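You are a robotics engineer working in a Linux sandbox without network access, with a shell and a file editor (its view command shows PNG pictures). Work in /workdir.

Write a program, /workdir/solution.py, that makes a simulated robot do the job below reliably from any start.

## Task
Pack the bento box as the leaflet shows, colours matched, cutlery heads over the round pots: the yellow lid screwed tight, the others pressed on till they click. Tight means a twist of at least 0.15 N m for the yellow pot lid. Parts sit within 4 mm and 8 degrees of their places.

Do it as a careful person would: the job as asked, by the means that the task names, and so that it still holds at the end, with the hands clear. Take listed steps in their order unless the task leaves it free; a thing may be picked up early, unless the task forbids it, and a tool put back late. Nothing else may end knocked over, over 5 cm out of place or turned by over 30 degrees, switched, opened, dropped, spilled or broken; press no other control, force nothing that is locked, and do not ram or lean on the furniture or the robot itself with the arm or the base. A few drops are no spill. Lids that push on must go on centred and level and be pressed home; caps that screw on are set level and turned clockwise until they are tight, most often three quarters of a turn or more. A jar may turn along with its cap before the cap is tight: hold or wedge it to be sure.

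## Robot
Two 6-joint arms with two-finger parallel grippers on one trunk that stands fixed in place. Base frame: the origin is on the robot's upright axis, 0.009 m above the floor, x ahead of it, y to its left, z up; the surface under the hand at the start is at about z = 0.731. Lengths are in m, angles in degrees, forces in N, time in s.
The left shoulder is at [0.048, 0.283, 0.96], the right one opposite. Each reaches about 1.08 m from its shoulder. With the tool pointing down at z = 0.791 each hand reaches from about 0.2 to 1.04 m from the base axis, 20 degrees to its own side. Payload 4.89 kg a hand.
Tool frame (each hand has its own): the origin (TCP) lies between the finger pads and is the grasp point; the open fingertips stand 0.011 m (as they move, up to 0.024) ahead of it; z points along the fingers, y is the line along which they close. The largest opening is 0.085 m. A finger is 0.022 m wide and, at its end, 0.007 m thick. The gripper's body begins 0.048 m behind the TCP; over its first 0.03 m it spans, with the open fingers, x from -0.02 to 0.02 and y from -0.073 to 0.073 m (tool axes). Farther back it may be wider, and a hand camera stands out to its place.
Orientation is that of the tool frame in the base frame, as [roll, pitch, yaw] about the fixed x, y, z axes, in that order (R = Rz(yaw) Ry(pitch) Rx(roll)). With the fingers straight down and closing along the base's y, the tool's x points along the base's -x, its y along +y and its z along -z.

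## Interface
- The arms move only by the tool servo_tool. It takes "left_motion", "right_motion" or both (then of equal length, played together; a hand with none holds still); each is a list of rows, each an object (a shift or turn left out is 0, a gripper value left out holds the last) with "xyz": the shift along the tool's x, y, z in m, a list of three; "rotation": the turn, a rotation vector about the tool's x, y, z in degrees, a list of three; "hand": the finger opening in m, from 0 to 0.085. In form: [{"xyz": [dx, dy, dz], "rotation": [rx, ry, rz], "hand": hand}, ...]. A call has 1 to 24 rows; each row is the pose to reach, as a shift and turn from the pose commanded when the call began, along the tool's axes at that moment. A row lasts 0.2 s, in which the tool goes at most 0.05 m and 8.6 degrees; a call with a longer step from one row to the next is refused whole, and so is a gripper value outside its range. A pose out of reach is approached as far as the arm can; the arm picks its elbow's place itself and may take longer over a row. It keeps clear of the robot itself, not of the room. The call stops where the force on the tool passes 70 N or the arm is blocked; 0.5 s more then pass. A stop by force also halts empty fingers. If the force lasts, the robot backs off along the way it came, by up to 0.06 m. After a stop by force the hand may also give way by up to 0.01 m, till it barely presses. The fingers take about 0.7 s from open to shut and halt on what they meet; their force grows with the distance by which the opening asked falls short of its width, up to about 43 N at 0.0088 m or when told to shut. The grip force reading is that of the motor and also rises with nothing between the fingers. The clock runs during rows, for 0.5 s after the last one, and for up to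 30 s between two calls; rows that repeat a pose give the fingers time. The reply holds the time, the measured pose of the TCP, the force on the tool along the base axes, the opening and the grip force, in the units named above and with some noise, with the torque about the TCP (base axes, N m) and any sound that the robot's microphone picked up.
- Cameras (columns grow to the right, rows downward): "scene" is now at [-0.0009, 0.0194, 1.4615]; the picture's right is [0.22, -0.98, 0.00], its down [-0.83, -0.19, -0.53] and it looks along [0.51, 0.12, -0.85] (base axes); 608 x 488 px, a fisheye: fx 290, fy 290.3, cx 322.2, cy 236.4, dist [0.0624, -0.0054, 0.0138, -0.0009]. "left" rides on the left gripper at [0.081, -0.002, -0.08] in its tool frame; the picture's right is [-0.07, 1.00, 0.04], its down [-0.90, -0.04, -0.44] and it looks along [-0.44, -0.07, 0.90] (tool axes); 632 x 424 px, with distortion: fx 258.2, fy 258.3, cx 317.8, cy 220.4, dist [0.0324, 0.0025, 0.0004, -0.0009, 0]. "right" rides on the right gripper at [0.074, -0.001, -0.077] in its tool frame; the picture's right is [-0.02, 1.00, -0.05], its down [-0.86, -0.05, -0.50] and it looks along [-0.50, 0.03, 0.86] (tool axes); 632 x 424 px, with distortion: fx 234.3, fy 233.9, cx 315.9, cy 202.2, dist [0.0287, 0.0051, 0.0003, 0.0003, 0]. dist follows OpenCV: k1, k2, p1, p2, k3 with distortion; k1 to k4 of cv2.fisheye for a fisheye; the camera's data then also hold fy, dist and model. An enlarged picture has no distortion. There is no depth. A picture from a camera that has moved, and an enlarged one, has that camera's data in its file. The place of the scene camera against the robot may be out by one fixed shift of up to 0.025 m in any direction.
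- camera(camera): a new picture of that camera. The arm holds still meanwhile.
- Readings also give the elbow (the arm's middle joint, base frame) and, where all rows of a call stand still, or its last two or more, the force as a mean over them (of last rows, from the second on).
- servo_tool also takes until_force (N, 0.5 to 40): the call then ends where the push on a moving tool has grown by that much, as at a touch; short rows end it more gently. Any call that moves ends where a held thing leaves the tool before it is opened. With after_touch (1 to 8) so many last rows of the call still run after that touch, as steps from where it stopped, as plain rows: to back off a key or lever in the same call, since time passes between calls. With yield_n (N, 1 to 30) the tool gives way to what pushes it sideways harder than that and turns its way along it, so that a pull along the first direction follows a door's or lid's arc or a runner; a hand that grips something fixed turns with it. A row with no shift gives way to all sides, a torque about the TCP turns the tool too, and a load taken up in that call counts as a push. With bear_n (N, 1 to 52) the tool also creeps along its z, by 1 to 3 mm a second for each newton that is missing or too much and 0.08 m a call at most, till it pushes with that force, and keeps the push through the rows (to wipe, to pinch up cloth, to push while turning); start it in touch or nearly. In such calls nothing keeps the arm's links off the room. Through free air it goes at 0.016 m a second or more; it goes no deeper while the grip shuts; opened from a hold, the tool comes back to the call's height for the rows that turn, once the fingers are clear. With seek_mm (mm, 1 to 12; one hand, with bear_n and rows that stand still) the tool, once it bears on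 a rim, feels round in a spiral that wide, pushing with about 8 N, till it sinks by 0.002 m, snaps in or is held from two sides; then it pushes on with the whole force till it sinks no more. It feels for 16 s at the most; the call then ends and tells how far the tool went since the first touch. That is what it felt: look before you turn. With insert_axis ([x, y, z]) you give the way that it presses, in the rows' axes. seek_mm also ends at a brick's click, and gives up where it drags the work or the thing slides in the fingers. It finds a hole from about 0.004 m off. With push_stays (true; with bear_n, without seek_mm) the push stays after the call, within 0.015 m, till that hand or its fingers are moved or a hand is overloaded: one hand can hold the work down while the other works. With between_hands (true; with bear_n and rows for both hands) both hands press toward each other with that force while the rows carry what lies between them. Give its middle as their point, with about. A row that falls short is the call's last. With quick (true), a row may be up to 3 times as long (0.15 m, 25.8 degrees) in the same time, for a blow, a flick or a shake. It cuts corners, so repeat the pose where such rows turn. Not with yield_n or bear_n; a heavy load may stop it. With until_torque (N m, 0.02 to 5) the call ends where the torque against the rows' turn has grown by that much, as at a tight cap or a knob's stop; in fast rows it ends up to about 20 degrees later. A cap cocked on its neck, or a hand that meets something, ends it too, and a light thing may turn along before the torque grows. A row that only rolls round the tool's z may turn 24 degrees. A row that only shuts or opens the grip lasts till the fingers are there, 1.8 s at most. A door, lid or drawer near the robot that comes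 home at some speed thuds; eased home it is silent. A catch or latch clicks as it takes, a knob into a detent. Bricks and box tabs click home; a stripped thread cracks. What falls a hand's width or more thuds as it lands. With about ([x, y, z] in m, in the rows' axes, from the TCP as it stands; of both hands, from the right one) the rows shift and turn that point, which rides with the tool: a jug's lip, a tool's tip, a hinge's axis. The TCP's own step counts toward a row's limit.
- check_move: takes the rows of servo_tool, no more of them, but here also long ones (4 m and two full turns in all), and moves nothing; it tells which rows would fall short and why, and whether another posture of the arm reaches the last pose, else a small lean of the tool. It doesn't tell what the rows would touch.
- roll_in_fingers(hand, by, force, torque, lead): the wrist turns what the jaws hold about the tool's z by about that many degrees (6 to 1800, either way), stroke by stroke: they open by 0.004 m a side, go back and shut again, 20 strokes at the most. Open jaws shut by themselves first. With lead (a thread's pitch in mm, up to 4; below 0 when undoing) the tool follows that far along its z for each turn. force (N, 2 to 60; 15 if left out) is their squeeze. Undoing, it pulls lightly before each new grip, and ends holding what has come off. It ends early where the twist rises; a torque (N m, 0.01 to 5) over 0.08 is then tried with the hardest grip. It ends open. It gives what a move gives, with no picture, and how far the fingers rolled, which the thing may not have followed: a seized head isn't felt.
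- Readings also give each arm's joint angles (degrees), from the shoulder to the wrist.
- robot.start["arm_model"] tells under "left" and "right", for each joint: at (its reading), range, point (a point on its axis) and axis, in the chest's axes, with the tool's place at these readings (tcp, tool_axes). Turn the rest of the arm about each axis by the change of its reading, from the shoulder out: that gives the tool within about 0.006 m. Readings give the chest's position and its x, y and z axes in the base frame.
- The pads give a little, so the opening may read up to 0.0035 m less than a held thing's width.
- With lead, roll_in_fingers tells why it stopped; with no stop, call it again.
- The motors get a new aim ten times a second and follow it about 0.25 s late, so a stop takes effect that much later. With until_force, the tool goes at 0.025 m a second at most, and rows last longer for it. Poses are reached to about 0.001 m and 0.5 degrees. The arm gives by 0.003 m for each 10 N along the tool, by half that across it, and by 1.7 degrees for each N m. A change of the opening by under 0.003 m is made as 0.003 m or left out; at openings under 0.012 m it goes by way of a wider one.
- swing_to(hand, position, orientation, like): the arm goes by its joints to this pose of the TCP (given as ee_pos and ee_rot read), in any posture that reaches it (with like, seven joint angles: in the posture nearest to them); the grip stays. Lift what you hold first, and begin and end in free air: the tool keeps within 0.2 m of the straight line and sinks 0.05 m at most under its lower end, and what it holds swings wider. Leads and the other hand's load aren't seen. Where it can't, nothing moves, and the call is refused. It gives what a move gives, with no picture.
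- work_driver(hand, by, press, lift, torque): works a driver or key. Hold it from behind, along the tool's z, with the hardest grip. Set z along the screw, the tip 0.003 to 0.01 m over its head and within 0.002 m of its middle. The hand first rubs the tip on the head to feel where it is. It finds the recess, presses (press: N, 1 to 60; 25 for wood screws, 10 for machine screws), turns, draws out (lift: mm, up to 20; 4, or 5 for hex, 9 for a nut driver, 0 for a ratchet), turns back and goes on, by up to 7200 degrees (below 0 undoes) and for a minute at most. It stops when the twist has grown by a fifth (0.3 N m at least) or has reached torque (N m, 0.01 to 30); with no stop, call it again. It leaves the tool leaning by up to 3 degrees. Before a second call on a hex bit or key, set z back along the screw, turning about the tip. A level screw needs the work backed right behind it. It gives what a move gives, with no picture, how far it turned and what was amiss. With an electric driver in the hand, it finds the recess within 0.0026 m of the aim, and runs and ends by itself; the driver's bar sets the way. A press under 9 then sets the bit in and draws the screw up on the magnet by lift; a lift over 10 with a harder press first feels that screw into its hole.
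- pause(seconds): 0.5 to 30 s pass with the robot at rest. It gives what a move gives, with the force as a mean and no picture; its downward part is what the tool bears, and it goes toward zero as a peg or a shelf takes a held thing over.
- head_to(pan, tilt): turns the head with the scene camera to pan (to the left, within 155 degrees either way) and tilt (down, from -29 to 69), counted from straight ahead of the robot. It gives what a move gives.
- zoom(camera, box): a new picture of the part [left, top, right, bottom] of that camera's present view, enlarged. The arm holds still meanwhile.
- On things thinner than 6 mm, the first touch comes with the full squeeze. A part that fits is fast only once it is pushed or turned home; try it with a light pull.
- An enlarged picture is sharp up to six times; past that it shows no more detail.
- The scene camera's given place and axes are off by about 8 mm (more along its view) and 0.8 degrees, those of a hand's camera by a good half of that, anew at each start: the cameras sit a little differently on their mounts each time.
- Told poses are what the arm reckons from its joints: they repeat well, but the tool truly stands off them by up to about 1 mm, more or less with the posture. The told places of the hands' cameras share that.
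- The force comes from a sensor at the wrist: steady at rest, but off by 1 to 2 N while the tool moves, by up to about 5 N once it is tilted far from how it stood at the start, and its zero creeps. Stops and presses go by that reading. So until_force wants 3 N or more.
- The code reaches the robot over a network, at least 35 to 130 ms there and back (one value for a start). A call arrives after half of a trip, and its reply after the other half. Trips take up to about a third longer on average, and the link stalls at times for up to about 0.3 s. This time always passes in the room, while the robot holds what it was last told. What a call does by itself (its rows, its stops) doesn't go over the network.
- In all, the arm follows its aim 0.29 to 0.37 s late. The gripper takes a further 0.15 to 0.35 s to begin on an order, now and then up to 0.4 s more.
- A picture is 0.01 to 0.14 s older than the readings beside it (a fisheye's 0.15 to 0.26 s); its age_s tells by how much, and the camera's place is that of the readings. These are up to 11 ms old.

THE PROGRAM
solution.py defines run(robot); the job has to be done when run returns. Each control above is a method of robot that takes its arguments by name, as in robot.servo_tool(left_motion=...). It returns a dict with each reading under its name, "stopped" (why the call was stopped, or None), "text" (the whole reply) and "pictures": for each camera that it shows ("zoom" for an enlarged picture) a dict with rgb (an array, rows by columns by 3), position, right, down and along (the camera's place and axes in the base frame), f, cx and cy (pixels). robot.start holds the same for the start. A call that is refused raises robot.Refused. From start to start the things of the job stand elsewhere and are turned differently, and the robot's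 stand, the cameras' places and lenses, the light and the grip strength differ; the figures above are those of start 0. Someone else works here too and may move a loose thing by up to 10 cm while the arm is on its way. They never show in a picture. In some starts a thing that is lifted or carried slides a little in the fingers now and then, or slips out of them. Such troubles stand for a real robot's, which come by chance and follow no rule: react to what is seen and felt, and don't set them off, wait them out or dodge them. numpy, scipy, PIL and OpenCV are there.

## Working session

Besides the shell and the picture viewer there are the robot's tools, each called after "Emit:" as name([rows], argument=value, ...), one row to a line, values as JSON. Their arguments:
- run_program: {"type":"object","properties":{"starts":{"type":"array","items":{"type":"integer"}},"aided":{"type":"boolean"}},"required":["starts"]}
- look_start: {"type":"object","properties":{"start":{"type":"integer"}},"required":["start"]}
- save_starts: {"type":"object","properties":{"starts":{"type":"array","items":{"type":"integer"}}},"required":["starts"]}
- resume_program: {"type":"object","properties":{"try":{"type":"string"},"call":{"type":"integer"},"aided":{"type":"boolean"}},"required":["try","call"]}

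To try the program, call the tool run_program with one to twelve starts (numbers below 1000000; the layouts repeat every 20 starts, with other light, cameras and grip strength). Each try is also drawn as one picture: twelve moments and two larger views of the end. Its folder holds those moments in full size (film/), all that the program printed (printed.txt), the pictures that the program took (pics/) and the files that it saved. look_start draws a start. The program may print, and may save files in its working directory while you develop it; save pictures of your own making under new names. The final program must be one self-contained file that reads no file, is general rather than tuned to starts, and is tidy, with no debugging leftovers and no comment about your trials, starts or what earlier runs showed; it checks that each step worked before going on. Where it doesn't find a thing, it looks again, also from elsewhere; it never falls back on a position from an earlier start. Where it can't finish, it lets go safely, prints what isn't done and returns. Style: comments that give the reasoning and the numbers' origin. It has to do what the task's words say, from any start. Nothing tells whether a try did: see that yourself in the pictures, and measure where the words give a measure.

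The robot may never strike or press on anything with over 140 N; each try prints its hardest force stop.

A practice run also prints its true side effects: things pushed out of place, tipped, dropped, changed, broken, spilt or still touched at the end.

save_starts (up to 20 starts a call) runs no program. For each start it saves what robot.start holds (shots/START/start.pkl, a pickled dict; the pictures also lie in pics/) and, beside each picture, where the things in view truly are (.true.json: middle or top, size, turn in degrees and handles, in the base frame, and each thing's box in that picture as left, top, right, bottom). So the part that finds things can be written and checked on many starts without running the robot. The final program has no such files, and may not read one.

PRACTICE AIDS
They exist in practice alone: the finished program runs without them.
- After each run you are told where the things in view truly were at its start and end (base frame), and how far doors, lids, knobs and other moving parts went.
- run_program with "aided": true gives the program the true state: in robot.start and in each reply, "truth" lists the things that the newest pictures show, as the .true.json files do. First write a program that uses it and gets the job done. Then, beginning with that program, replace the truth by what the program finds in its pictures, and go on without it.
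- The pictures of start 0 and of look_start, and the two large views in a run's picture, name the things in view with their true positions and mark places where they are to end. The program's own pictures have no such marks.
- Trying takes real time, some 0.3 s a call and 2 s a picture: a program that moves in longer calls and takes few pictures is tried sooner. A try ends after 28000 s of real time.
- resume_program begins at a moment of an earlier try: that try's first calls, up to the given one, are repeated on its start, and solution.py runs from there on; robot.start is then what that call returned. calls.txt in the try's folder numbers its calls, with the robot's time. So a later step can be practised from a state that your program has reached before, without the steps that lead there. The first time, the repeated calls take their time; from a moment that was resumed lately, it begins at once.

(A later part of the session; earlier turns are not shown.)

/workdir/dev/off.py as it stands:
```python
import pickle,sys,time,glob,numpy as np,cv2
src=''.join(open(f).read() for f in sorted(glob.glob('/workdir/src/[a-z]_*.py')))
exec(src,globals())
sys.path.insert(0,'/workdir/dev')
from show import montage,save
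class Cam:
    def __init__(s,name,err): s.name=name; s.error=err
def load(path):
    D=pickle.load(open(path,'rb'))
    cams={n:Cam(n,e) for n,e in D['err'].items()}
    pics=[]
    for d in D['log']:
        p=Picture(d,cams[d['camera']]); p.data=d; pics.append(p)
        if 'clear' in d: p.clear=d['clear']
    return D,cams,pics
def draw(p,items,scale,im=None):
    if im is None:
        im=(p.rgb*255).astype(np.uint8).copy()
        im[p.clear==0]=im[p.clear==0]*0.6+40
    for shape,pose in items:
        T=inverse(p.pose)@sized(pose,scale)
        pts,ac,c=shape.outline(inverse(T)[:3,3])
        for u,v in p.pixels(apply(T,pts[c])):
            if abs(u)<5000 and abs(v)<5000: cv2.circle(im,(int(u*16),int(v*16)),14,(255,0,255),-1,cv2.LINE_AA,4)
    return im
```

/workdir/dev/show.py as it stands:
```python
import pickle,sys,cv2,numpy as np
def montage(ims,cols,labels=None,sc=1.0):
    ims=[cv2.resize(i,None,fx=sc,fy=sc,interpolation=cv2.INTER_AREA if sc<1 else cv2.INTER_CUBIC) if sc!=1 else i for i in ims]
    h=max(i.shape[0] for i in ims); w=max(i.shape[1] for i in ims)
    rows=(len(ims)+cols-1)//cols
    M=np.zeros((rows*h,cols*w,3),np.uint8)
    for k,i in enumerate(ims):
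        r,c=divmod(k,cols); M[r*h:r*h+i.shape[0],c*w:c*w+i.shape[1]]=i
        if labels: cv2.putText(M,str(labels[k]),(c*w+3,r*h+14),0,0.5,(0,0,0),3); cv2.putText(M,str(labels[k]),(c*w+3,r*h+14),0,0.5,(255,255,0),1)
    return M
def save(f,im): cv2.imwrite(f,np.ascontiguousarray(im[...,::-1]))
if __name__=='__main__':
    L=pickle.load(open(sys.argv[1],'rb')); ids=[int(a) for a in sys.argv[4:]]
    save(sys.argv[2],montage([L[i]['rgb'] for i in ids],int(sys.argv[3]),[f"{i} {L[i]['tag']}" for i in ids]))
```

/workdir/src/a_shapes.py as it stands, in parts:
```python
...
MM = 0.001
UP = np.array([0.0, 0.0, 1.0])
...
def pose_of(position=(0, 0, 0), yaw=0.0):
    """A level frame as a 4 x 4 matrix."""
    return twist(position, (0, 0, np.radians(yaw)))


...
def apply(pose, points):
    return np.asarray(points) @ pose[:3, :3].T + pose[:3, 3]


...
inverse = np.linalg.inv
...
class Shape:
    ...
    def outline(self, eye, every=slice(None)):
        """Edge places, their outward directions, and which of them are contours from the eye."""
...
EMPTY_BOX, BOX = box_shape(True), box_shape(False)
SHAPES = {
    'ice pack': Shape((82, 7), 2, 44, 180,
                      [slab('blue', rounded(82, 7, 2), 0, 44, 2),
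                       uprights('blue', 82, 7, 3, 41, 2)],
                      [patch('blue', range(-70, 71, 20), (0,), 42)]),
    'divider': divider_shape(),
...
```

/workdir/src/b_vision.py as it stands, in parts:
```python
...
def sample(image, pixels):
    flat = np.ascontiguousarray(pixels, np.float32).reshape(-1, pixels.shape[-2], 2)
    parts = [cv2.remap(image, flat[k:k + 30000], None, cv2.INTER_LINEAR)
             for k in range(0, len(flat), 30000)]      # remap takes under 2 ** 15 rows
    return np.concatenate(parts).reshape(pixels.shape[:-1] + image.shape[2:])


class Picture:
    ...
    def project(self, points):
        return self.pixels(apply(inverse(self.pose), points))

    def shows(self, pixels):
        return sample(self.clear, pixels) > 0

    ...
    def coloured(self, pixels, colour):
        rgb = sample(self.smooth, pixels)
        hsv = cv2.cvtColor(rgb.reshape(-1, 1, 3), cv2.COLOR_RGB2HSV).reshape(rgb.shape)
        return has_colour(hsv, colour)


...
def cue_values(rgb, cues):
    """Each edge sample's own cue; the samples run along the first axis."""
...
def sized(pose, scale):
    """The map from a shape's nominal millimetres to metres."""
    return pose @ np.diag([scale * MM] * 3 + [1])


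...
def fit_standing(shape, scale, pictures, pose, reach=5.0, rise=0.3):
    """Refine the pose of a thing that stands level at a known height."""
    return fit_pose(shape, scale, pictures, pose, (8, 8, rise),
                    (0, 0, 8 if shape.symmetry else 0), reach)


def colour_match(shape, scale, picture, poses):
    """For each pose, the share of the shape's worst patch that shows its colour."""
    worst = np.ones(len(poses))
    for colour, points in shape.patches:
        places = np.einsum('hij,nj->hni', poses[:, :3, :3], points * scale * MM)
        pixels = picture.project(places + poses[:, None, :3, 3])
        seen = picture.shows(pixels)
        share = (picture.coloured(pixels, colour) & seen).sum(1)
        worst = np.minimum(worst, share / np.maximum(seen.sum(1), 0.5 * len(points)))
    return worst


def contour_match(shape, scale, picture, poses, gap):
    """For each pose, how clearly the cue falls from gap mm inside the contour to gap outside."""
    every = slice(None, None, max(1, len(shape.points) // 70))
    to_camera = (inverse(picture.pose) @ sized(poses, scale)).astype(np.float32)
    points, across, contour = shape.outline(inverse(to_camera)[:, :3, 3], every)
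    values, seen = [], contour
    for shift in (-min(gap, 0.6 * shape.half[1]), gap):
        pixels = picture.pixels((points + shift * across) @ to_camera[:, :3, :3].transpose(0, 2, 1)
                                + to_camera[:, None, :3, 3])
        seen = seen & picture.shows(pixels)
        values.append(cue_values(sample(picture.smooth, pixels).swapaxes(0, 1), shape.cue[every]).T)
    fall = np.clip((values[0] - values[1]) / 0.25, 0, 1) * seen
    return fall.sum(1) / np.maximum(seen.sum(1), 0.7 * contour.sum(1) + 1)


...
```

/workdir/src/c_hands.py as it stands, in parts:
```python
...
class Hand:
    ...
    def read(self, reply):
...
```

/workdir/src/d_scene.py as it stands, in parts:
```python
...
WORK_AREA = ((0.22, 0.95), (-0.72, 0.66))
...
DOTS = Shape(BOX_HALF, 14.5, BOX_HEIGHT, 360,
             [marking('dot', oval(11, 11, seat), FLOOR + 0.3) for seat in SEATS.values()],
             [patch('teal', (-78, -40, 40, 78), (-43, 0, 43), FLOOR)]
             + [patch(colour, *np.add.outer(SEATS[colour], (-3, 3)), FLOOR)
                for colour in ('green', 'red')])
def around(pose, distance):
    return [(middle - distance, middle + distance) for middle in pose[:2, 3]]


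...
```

View /workdir/tmp/leaf.png

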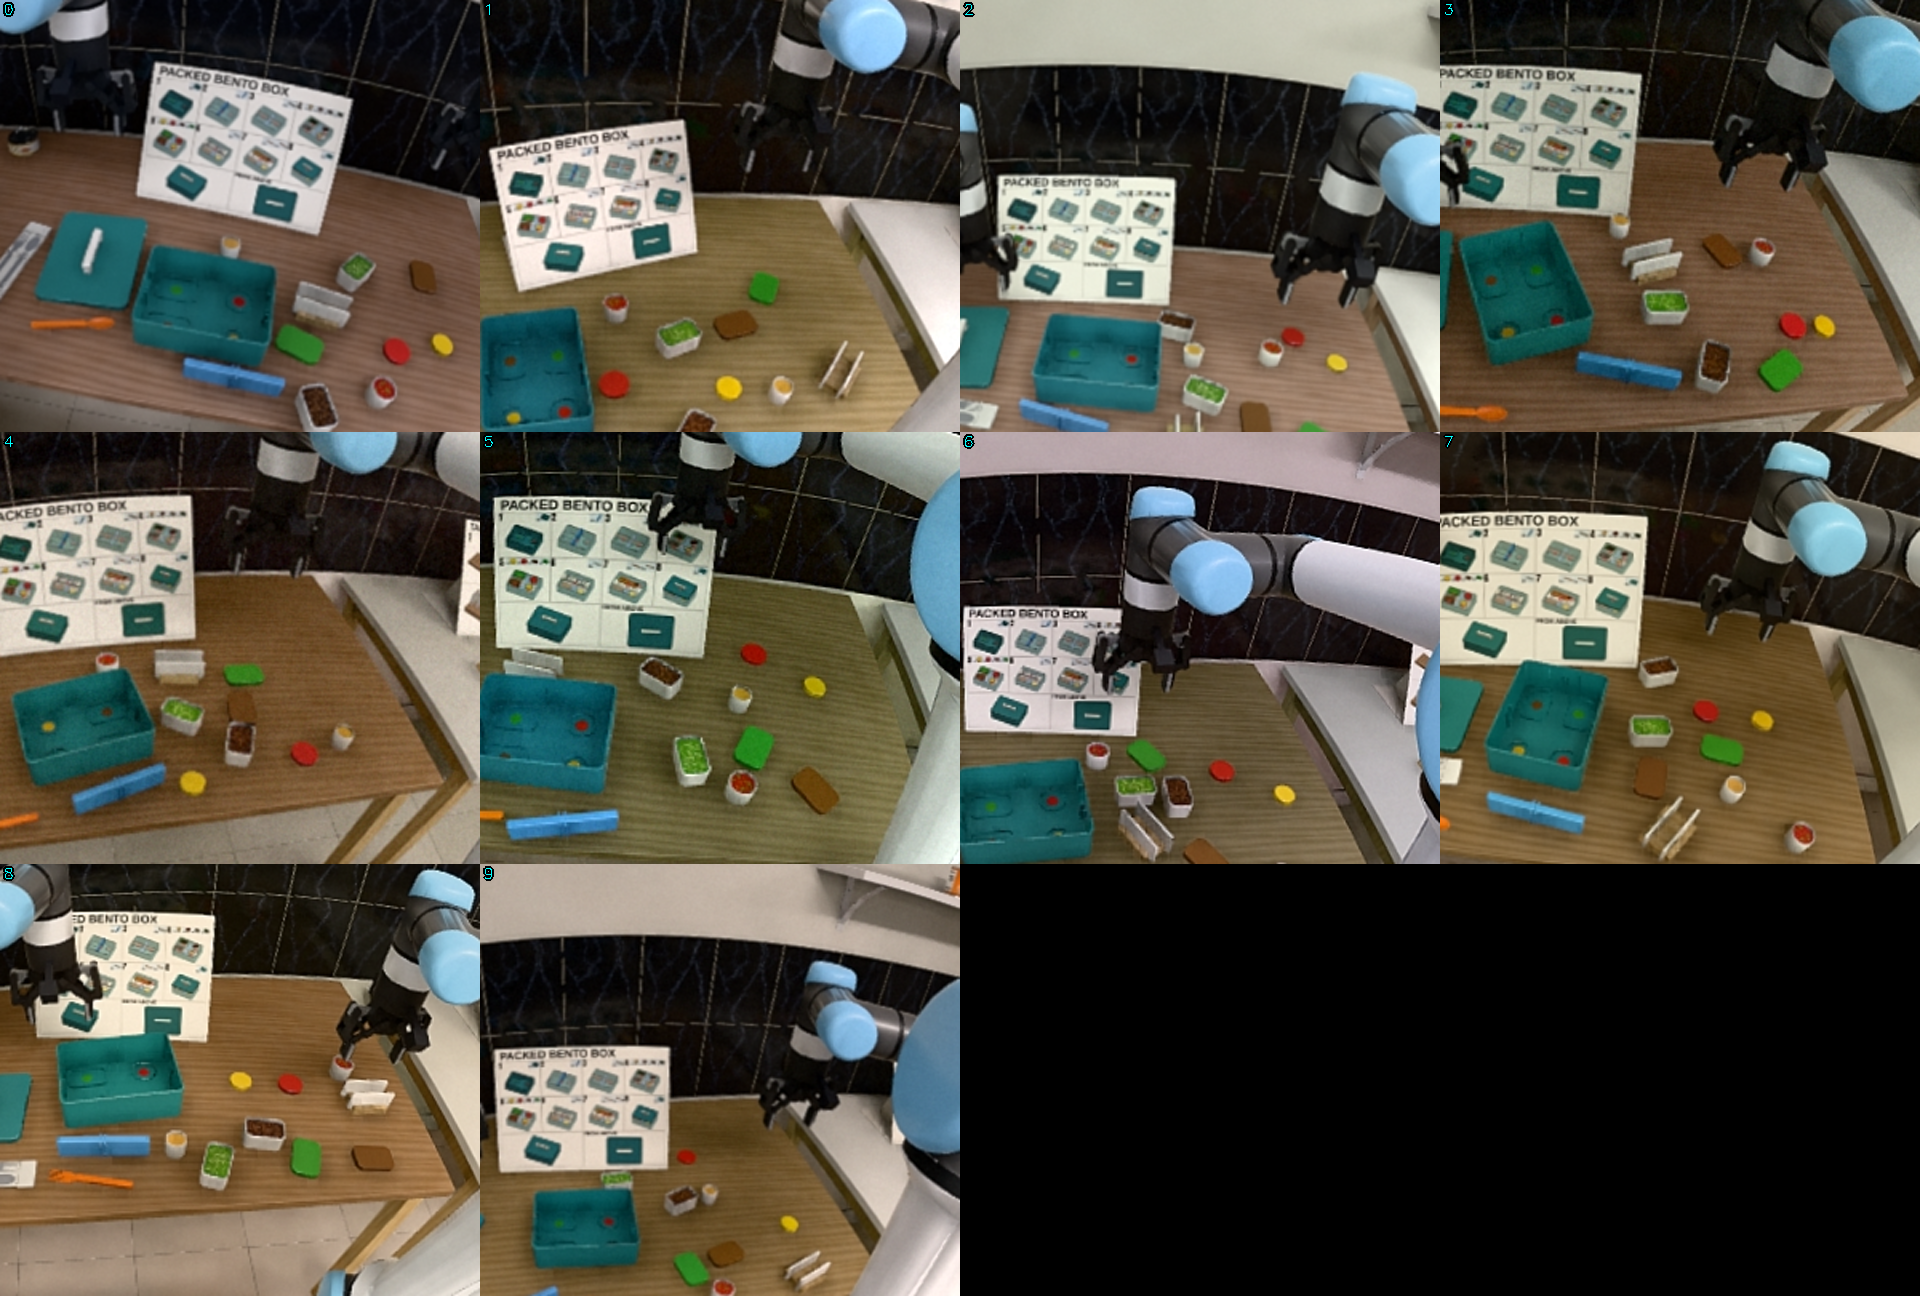

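View /workdir/tmp/a.png

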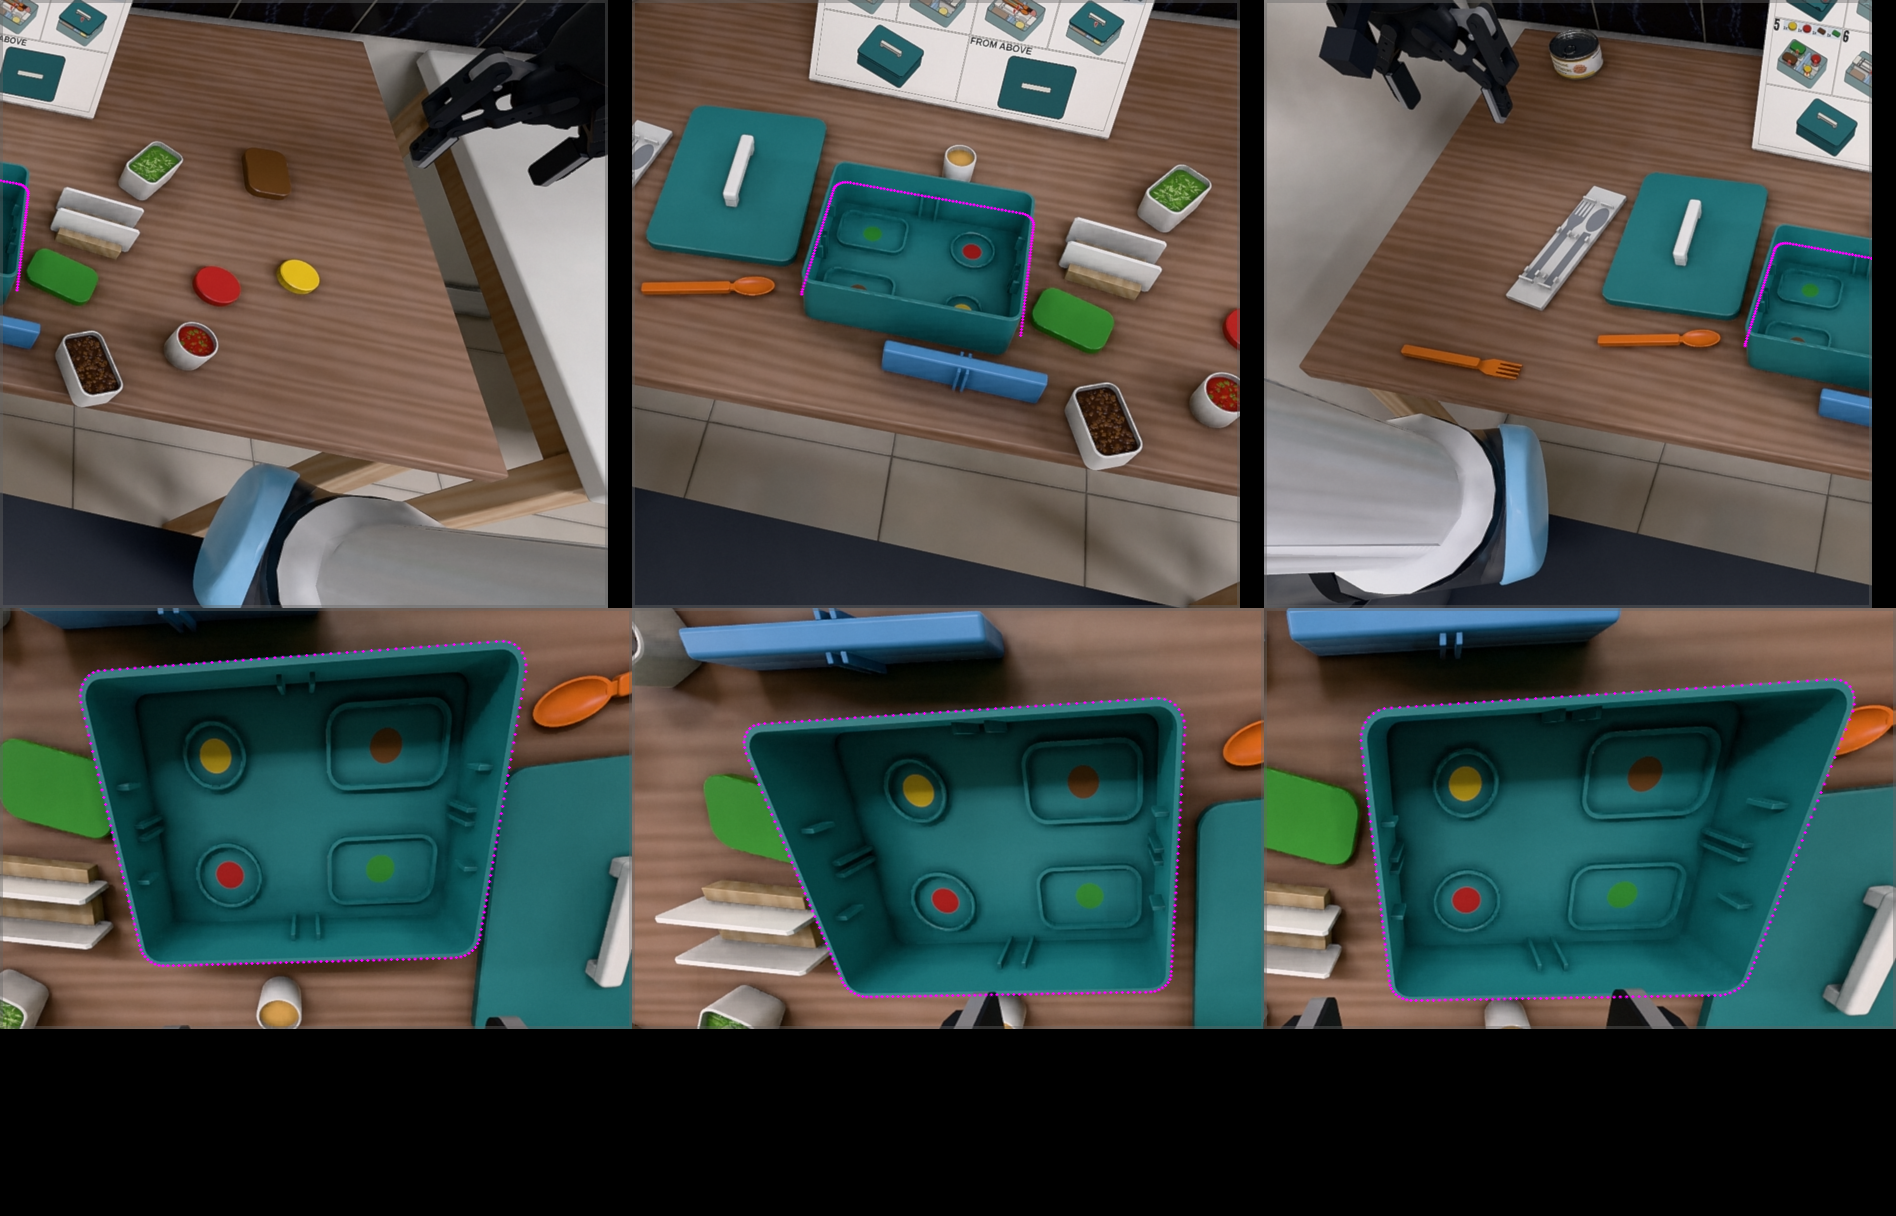

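```bash
cd /workdir && python3 - <<'E'
import re
p='src/b_vision.py'; s=open(p).read()
i=s.index('def contour_match')
s=s[:i]+'''def contour_match(shape, scale, picture, poses, gap, samples):
    """For each pose, how clearly the cue falls from gap mm inside the contour to gap outside."""
    every = np.linspace(0, len(shape.points) - 1, samples).astype(int)
    to_camera = inverse(picture.pose) @ sized(poses, scale)
    points, across, contour = shape.outline(inverse(to_camera)[:, :3, 3], every)
    values, seen = [], contour
    for shift in (-min(gap, 0.6 * shape.half[1]), gap):
        pixels = picture.pixels((points + shift * across) @ to_camera[:, :3, :3].transpose(0, 2, 1)
                                + to_camera[:, None, :3, 3])
        seen = seen & picture.shows(pixels)
        values.append(cue_values(sample(picture.smooth, pixels).swapaxes(0, 1), shape.cue[every]).T)
    fall = np.clip((values[0] - values[1]) / 0.25, 0, 1) * seen
    return fall.sum(1) / np.maximum(seen.sum(1), 0.7 * contour.sum(1) + 1)


def coloured_poses(shape, scale, picture, region, z, step):
    """Those of a grid of standing poses at which most of each patch shows its colour."""
    pad = int(np.linalg.norm(shape.half) * scale / step) + 1
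    grid = np.meshgrid(*(np.arange(low - pad * step * MM, high + pad * step * MM, step * MM)
                         for low, high in region), indexing='ij')
    places = np.dstack([*grid, np.full(grid[0].shape, z)])
    maps = []
    for colour, points in shape.patches:
        pixels = picture.project(places + points[0, 2] * scale * MM * UP)
        seen = picture.shows(pixels)
        maps.append(np.array([picture.coloured(pixels, colour) & seen, seen], np.uint8))
    places = places[pad:-pad, pad:-pad]
    rows, columns = places.shape[:2]
    turns = max(1, round(np.radians(shape.symmetry) * shape.half[0] / (1.3 * step)))
    poses = []
    for turn in (pose_of(yaw=k * shape.symmetry / turns) for k in range(turns)):
        chosen = np.ones((rows, columns), bool)
        for (_, points), marks in zip(shape.patches, maps):
            cells = np.rint(apply(turn, points)[:, :2] * scale / step).astype(int) + pad
            hits, views = sum(marks[:, i:i + rows, j:j + columns] for i, j in cells)
            chosen &= (hits > 0.7 * views) & (views > 0.45 * len(cells))
        poses.append(np.tile(turn, (chosen.sum(), 1, 1)))
        poses[-1][:, :3, 3] = places[chosen]
    return np.concatenate(poses)


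def search(shape, scale, picture, region, z, step=4.0, rise=0.3, count=4):
    """Where a shape stands at height z within region (x and y ranges), as (quality, pose), best
    first.  A grid of poses is thinned by colour, then by contour, and the best are fitted."""
    poses = coloured_poses(shape, scale, picture, region, z, step)
    if not len(poses):
        return []
    for samples in (18, 70):
        scores = np.concatenate([
            contour_match(shape, scale, picture, poses[k:k + 2000], 0.7 * step, samples)
            for k in range(0, len(poses), 2000)])
        best = np.argsort(-scores)[:2000]
        poses, scores = poses[best], scores[best]
    found = []
    while len(found) < count and scores.max() > 0.15:
        guess = poses[scores.argmax()]
        near = np.linalg.norm(poses[:, :2, 3] - guess[:2, 3], axis=1) < 4 * step * MM
        if shape.symmetry == 360:
            near &= poses[:, :2, 0] @ guess[:2, 0] > 0
        scores[near] = 0
        pose, support = fit_standing(shape, scale, [picture], guess, 1.3 * step, rise)
        found.append((support * colour_match(shape, scale, picture, pose), pose))
    return sorted(found, key=lambda entry: -entry[0])
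'''
i=s.index('def colour_match'); j=s.index('def contour_match')
s=s[:i]+'''def colour_match(shape, scale, picture, pose):
    """The share of the shape's worst patch that shows its colour."""
    shares = []
    for colour, points in shape.patches:
        pixels = picture.project(apply(sized(pose, scale), points))
        seen = picture.shows(pixels)
        shares.append((picture.coloured(pixels, colour) & seen).sum()
                      / max(seen.sum(), 0.5 * len(points)))
    return min(shares)


'''+s[j:]
open(p,'w').write(s)
E
cat > dev/t1.py <<'E'
exec(open('/workdir/dev/off.py').read())
for st in (0,9):
  D,cams,pics=load(f'runs/007_start{st}/log.pkl')
  t=time.time()
  print([[round(float(q),2) for sc in (0.94,1,1.06) for q,_ in search(DOTS,sc,p,around(D['box'],0.12),D['table'],6.0,15.0,1)] for p in pics[3:]],time.time()-t)
  found=[e for p in pics[:3] for e in search(BOX,D['scale'],p,around(D['box'],0.07),D['table'],8.0,25.0,2)]
  print([(round(q,2),((p[:3,3]-D['box'][:3,3])*1000).round(1)) for q,p in found])
  q,seen=max(found,key=lambda e:e[0]); told=pics[0].told
  cams['scene'].error=inverse(told)@pose_of(D['box'][:3,3]-seen[:3,3])@told
  for n in SHAPES:
    t=time.time(); r=[search(SHAPES[n],D['scale'],p,WORK_AREA,D['table'],rise=8.0) for p in pics[:3]]; print(n,round(time.time()-t,1),[[round(float(q),2) for q,_ in x] for x in r])
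E
python3 dev/t1.py
```

```text
[[1.0, 1.0, 1.0], [1.0, 1.0, 1.0], [0.13, 1.0, 1.0], [1.0, 1.0, 1.0], [1.0, 1.0, 1.0], [0.13, 1.0, 1.0], [1.0, 1.0, 1.0], [1.0, 1.0, 1.0], [0.14, 1.0, 1.0], [1.0, 1.0, 1.0], [1.0, 1.0, 1.0], [1.0, 1.0, 1.0]] 0.8112401962280273
[(np.float64(0.96), array([ 46. ,  -0.7, -16.2])), (np.float64(0.74), array([ 9.3,  0.6, -1.7])), (np.float64(1.0), array([16.7,  3.5, 17.2])), (np.float64(0.27), array([ -9.2, -25. ,  14.8])), (np.float64(1.0), array([30.5,  6.6,  2.6])), (np.float64(0.68), array([ 6.6, 35.9, -1.8]))]
ice pack 0.2 [[0.38, 0.29, 0.13, 0.09], [0.88, 0.59, 0.59, 0.45], [0.43, 0.41, 0.2, 0.11]]
divider 1.3 [[1.0, 0.98, 0.58, 0.23], [1.0, 0.98, 0.58, 0.27], [0.62, 0.56, 0.51, 0.28]]
lettuce tub 0.2 [[0.99, 0.4, 0.37, 0.21], [0.96, 0.37, 0.36, 0.2], []]
mince tub 5.4 [[1.0, 0.42, 0.4, 0.26], [1.0, 0.41, 0.35, 0.29], [0.33, 0.31, 0.3, 0.28]]
salsa pot 0.4 [[0.88, 0.32, 0.31, 0.25], [0.77, 0.3, 0.23, 0.2], [0.35, 0.19, 0.18, 0.17]]
dressing pot 0.1 [[0.3, 0.14, 0.12, 0.11], [0.77, 0.13], [0.2, 0.15, 0.12, 0.1]]
green lid 0.2 [[0.96, 0.96, 0.96, 0.21], [0.99, 0.97, 0.97, 0.53], []]
brown lid 1.5 [[1.0, 0.99, 0.34, 0.22], [0.42, 0.37, 0.34, 0.22], [0.44, 0.3, 0.2, 0.14]]
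red lid 0.1 [[0.95, 0.93, 0.93, 0.93], [0.12], []]
yellow lid 0.0 [[0.94, 0.92], [], []]
cutlery rest 3.4 [[0.2, 0.2, 0.19, 0.17], [0.22, 0.21, 0.16, 0.14], [0.85, 0.61, 0.58, 0.28]]
spoon 0.2 [[], [0.89, 0.56, 0.36, 0.36], [0.89, 0.67, 0.51, 0.26]]
fork 0.2 [[], [0.58, 0.33, 0.3, 0.24], [0.63, 0.6, 0.53, 0.37]]
box lid 0.3 [[0.23, 0.2], [0.77, 0.77, 0.47, 0.25], [0.77, 0.77, 0.46, 0.27]]
[[1.0, 1.0], [1.0, 1.0], [1.0, 1.0], [1.0, 1.0], [1.0, 1.0], [1.0, 1.0], [1.0, 1.0], [0.92, 0.92], [1.0, 1.0], [1.0, 1.0], [1.0, 1.0], [1.0, 1.0]] 0.7299408912658691
[(np.float64(1.0), array([-37.2,   2.2,   4.2])), (np.float64(0.78), array([-58. , -21.4,  -3.3])), (np.float64(1.0), array([-25.1,  -1.7,  -8.1])), (np.float64(0.28), array([-65.3, -19. ,   4.1]))]
ice pack 0.2 [[0.13], [0.99, 0.59, 0.57, 0.55], [1.0, 1.0, 0.49, 0.4]]
divider 2.1 [[1.0, 1.0, 0.82, 0.73], [0.69, 0.6, 0.58, 0.53], [0.73, 0.69, 0.6, 0.5]]
lettuce tub 0.2 [[0.73, 0.36, 0.3, 0.2], [0.75, 0.33, 0.26, 0.23], []]
mince tub 6.5 [[1.0, 0.47, 0.46, 0.35], [1.0, 0.52, 0.45, 0.33], [0.47, 0.43, 0.41, 0.32]]
salsa pot 0.4 [[0.87, 0.41, 0.33, 0.25], [0.88, 0.38, 0.32, 0.25], [0.42, 0.4, 0.32, 0.27]]
dressing pot 0.4 [[0.88, 0.27, 0.27, 0.16], [0.84, 0.26, 0.21, 0.19], [0.37, 0.3, 0.2, 0.18]]
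green lid 0.2 [[0.97, 0.97, 0.29, 0.25], [1.0, 1.0, 0.27, 0.26], []]
brown lid 4.6 [[0.96, 0.47, 0.37, 0.26], [0.9, 0.47, 0.39, 0.25], [0.41, 0.41, 0.4, 0.31]]
red lid 0.1 [[1.0, 1.0, 1.0], [1.0, 1.0, 1.0], []]
yellow lid 0.0 [[0.94, 0.94, 0.92, 0.81], [], []]
cutlery rest 5.2 [[0.15, 0.15, 0.14, 0.11], [0.88, 0.8, 0.7, 0.61], [0.85, 0.62, 0.51, 0.29]]
spoon 1.4 [[0.59, 0.44, 0.4, 0.29], [0.56, 0.52, 0.43, 0.32], [0.79, 0.76, 0.57, 0.43]]
fork 1.4 [[0.52, 0.44, 0.34, 0.27], [0.58, 0.55, 0.37, 0.34], [0.54, 0.53, 0.41, 0.36]]
box lid 0.3 [[0.11, 0.09], [1.0, 1.0, 1.0, 1.0], [1.0, 0.99, 0.95, 0.94]]
```

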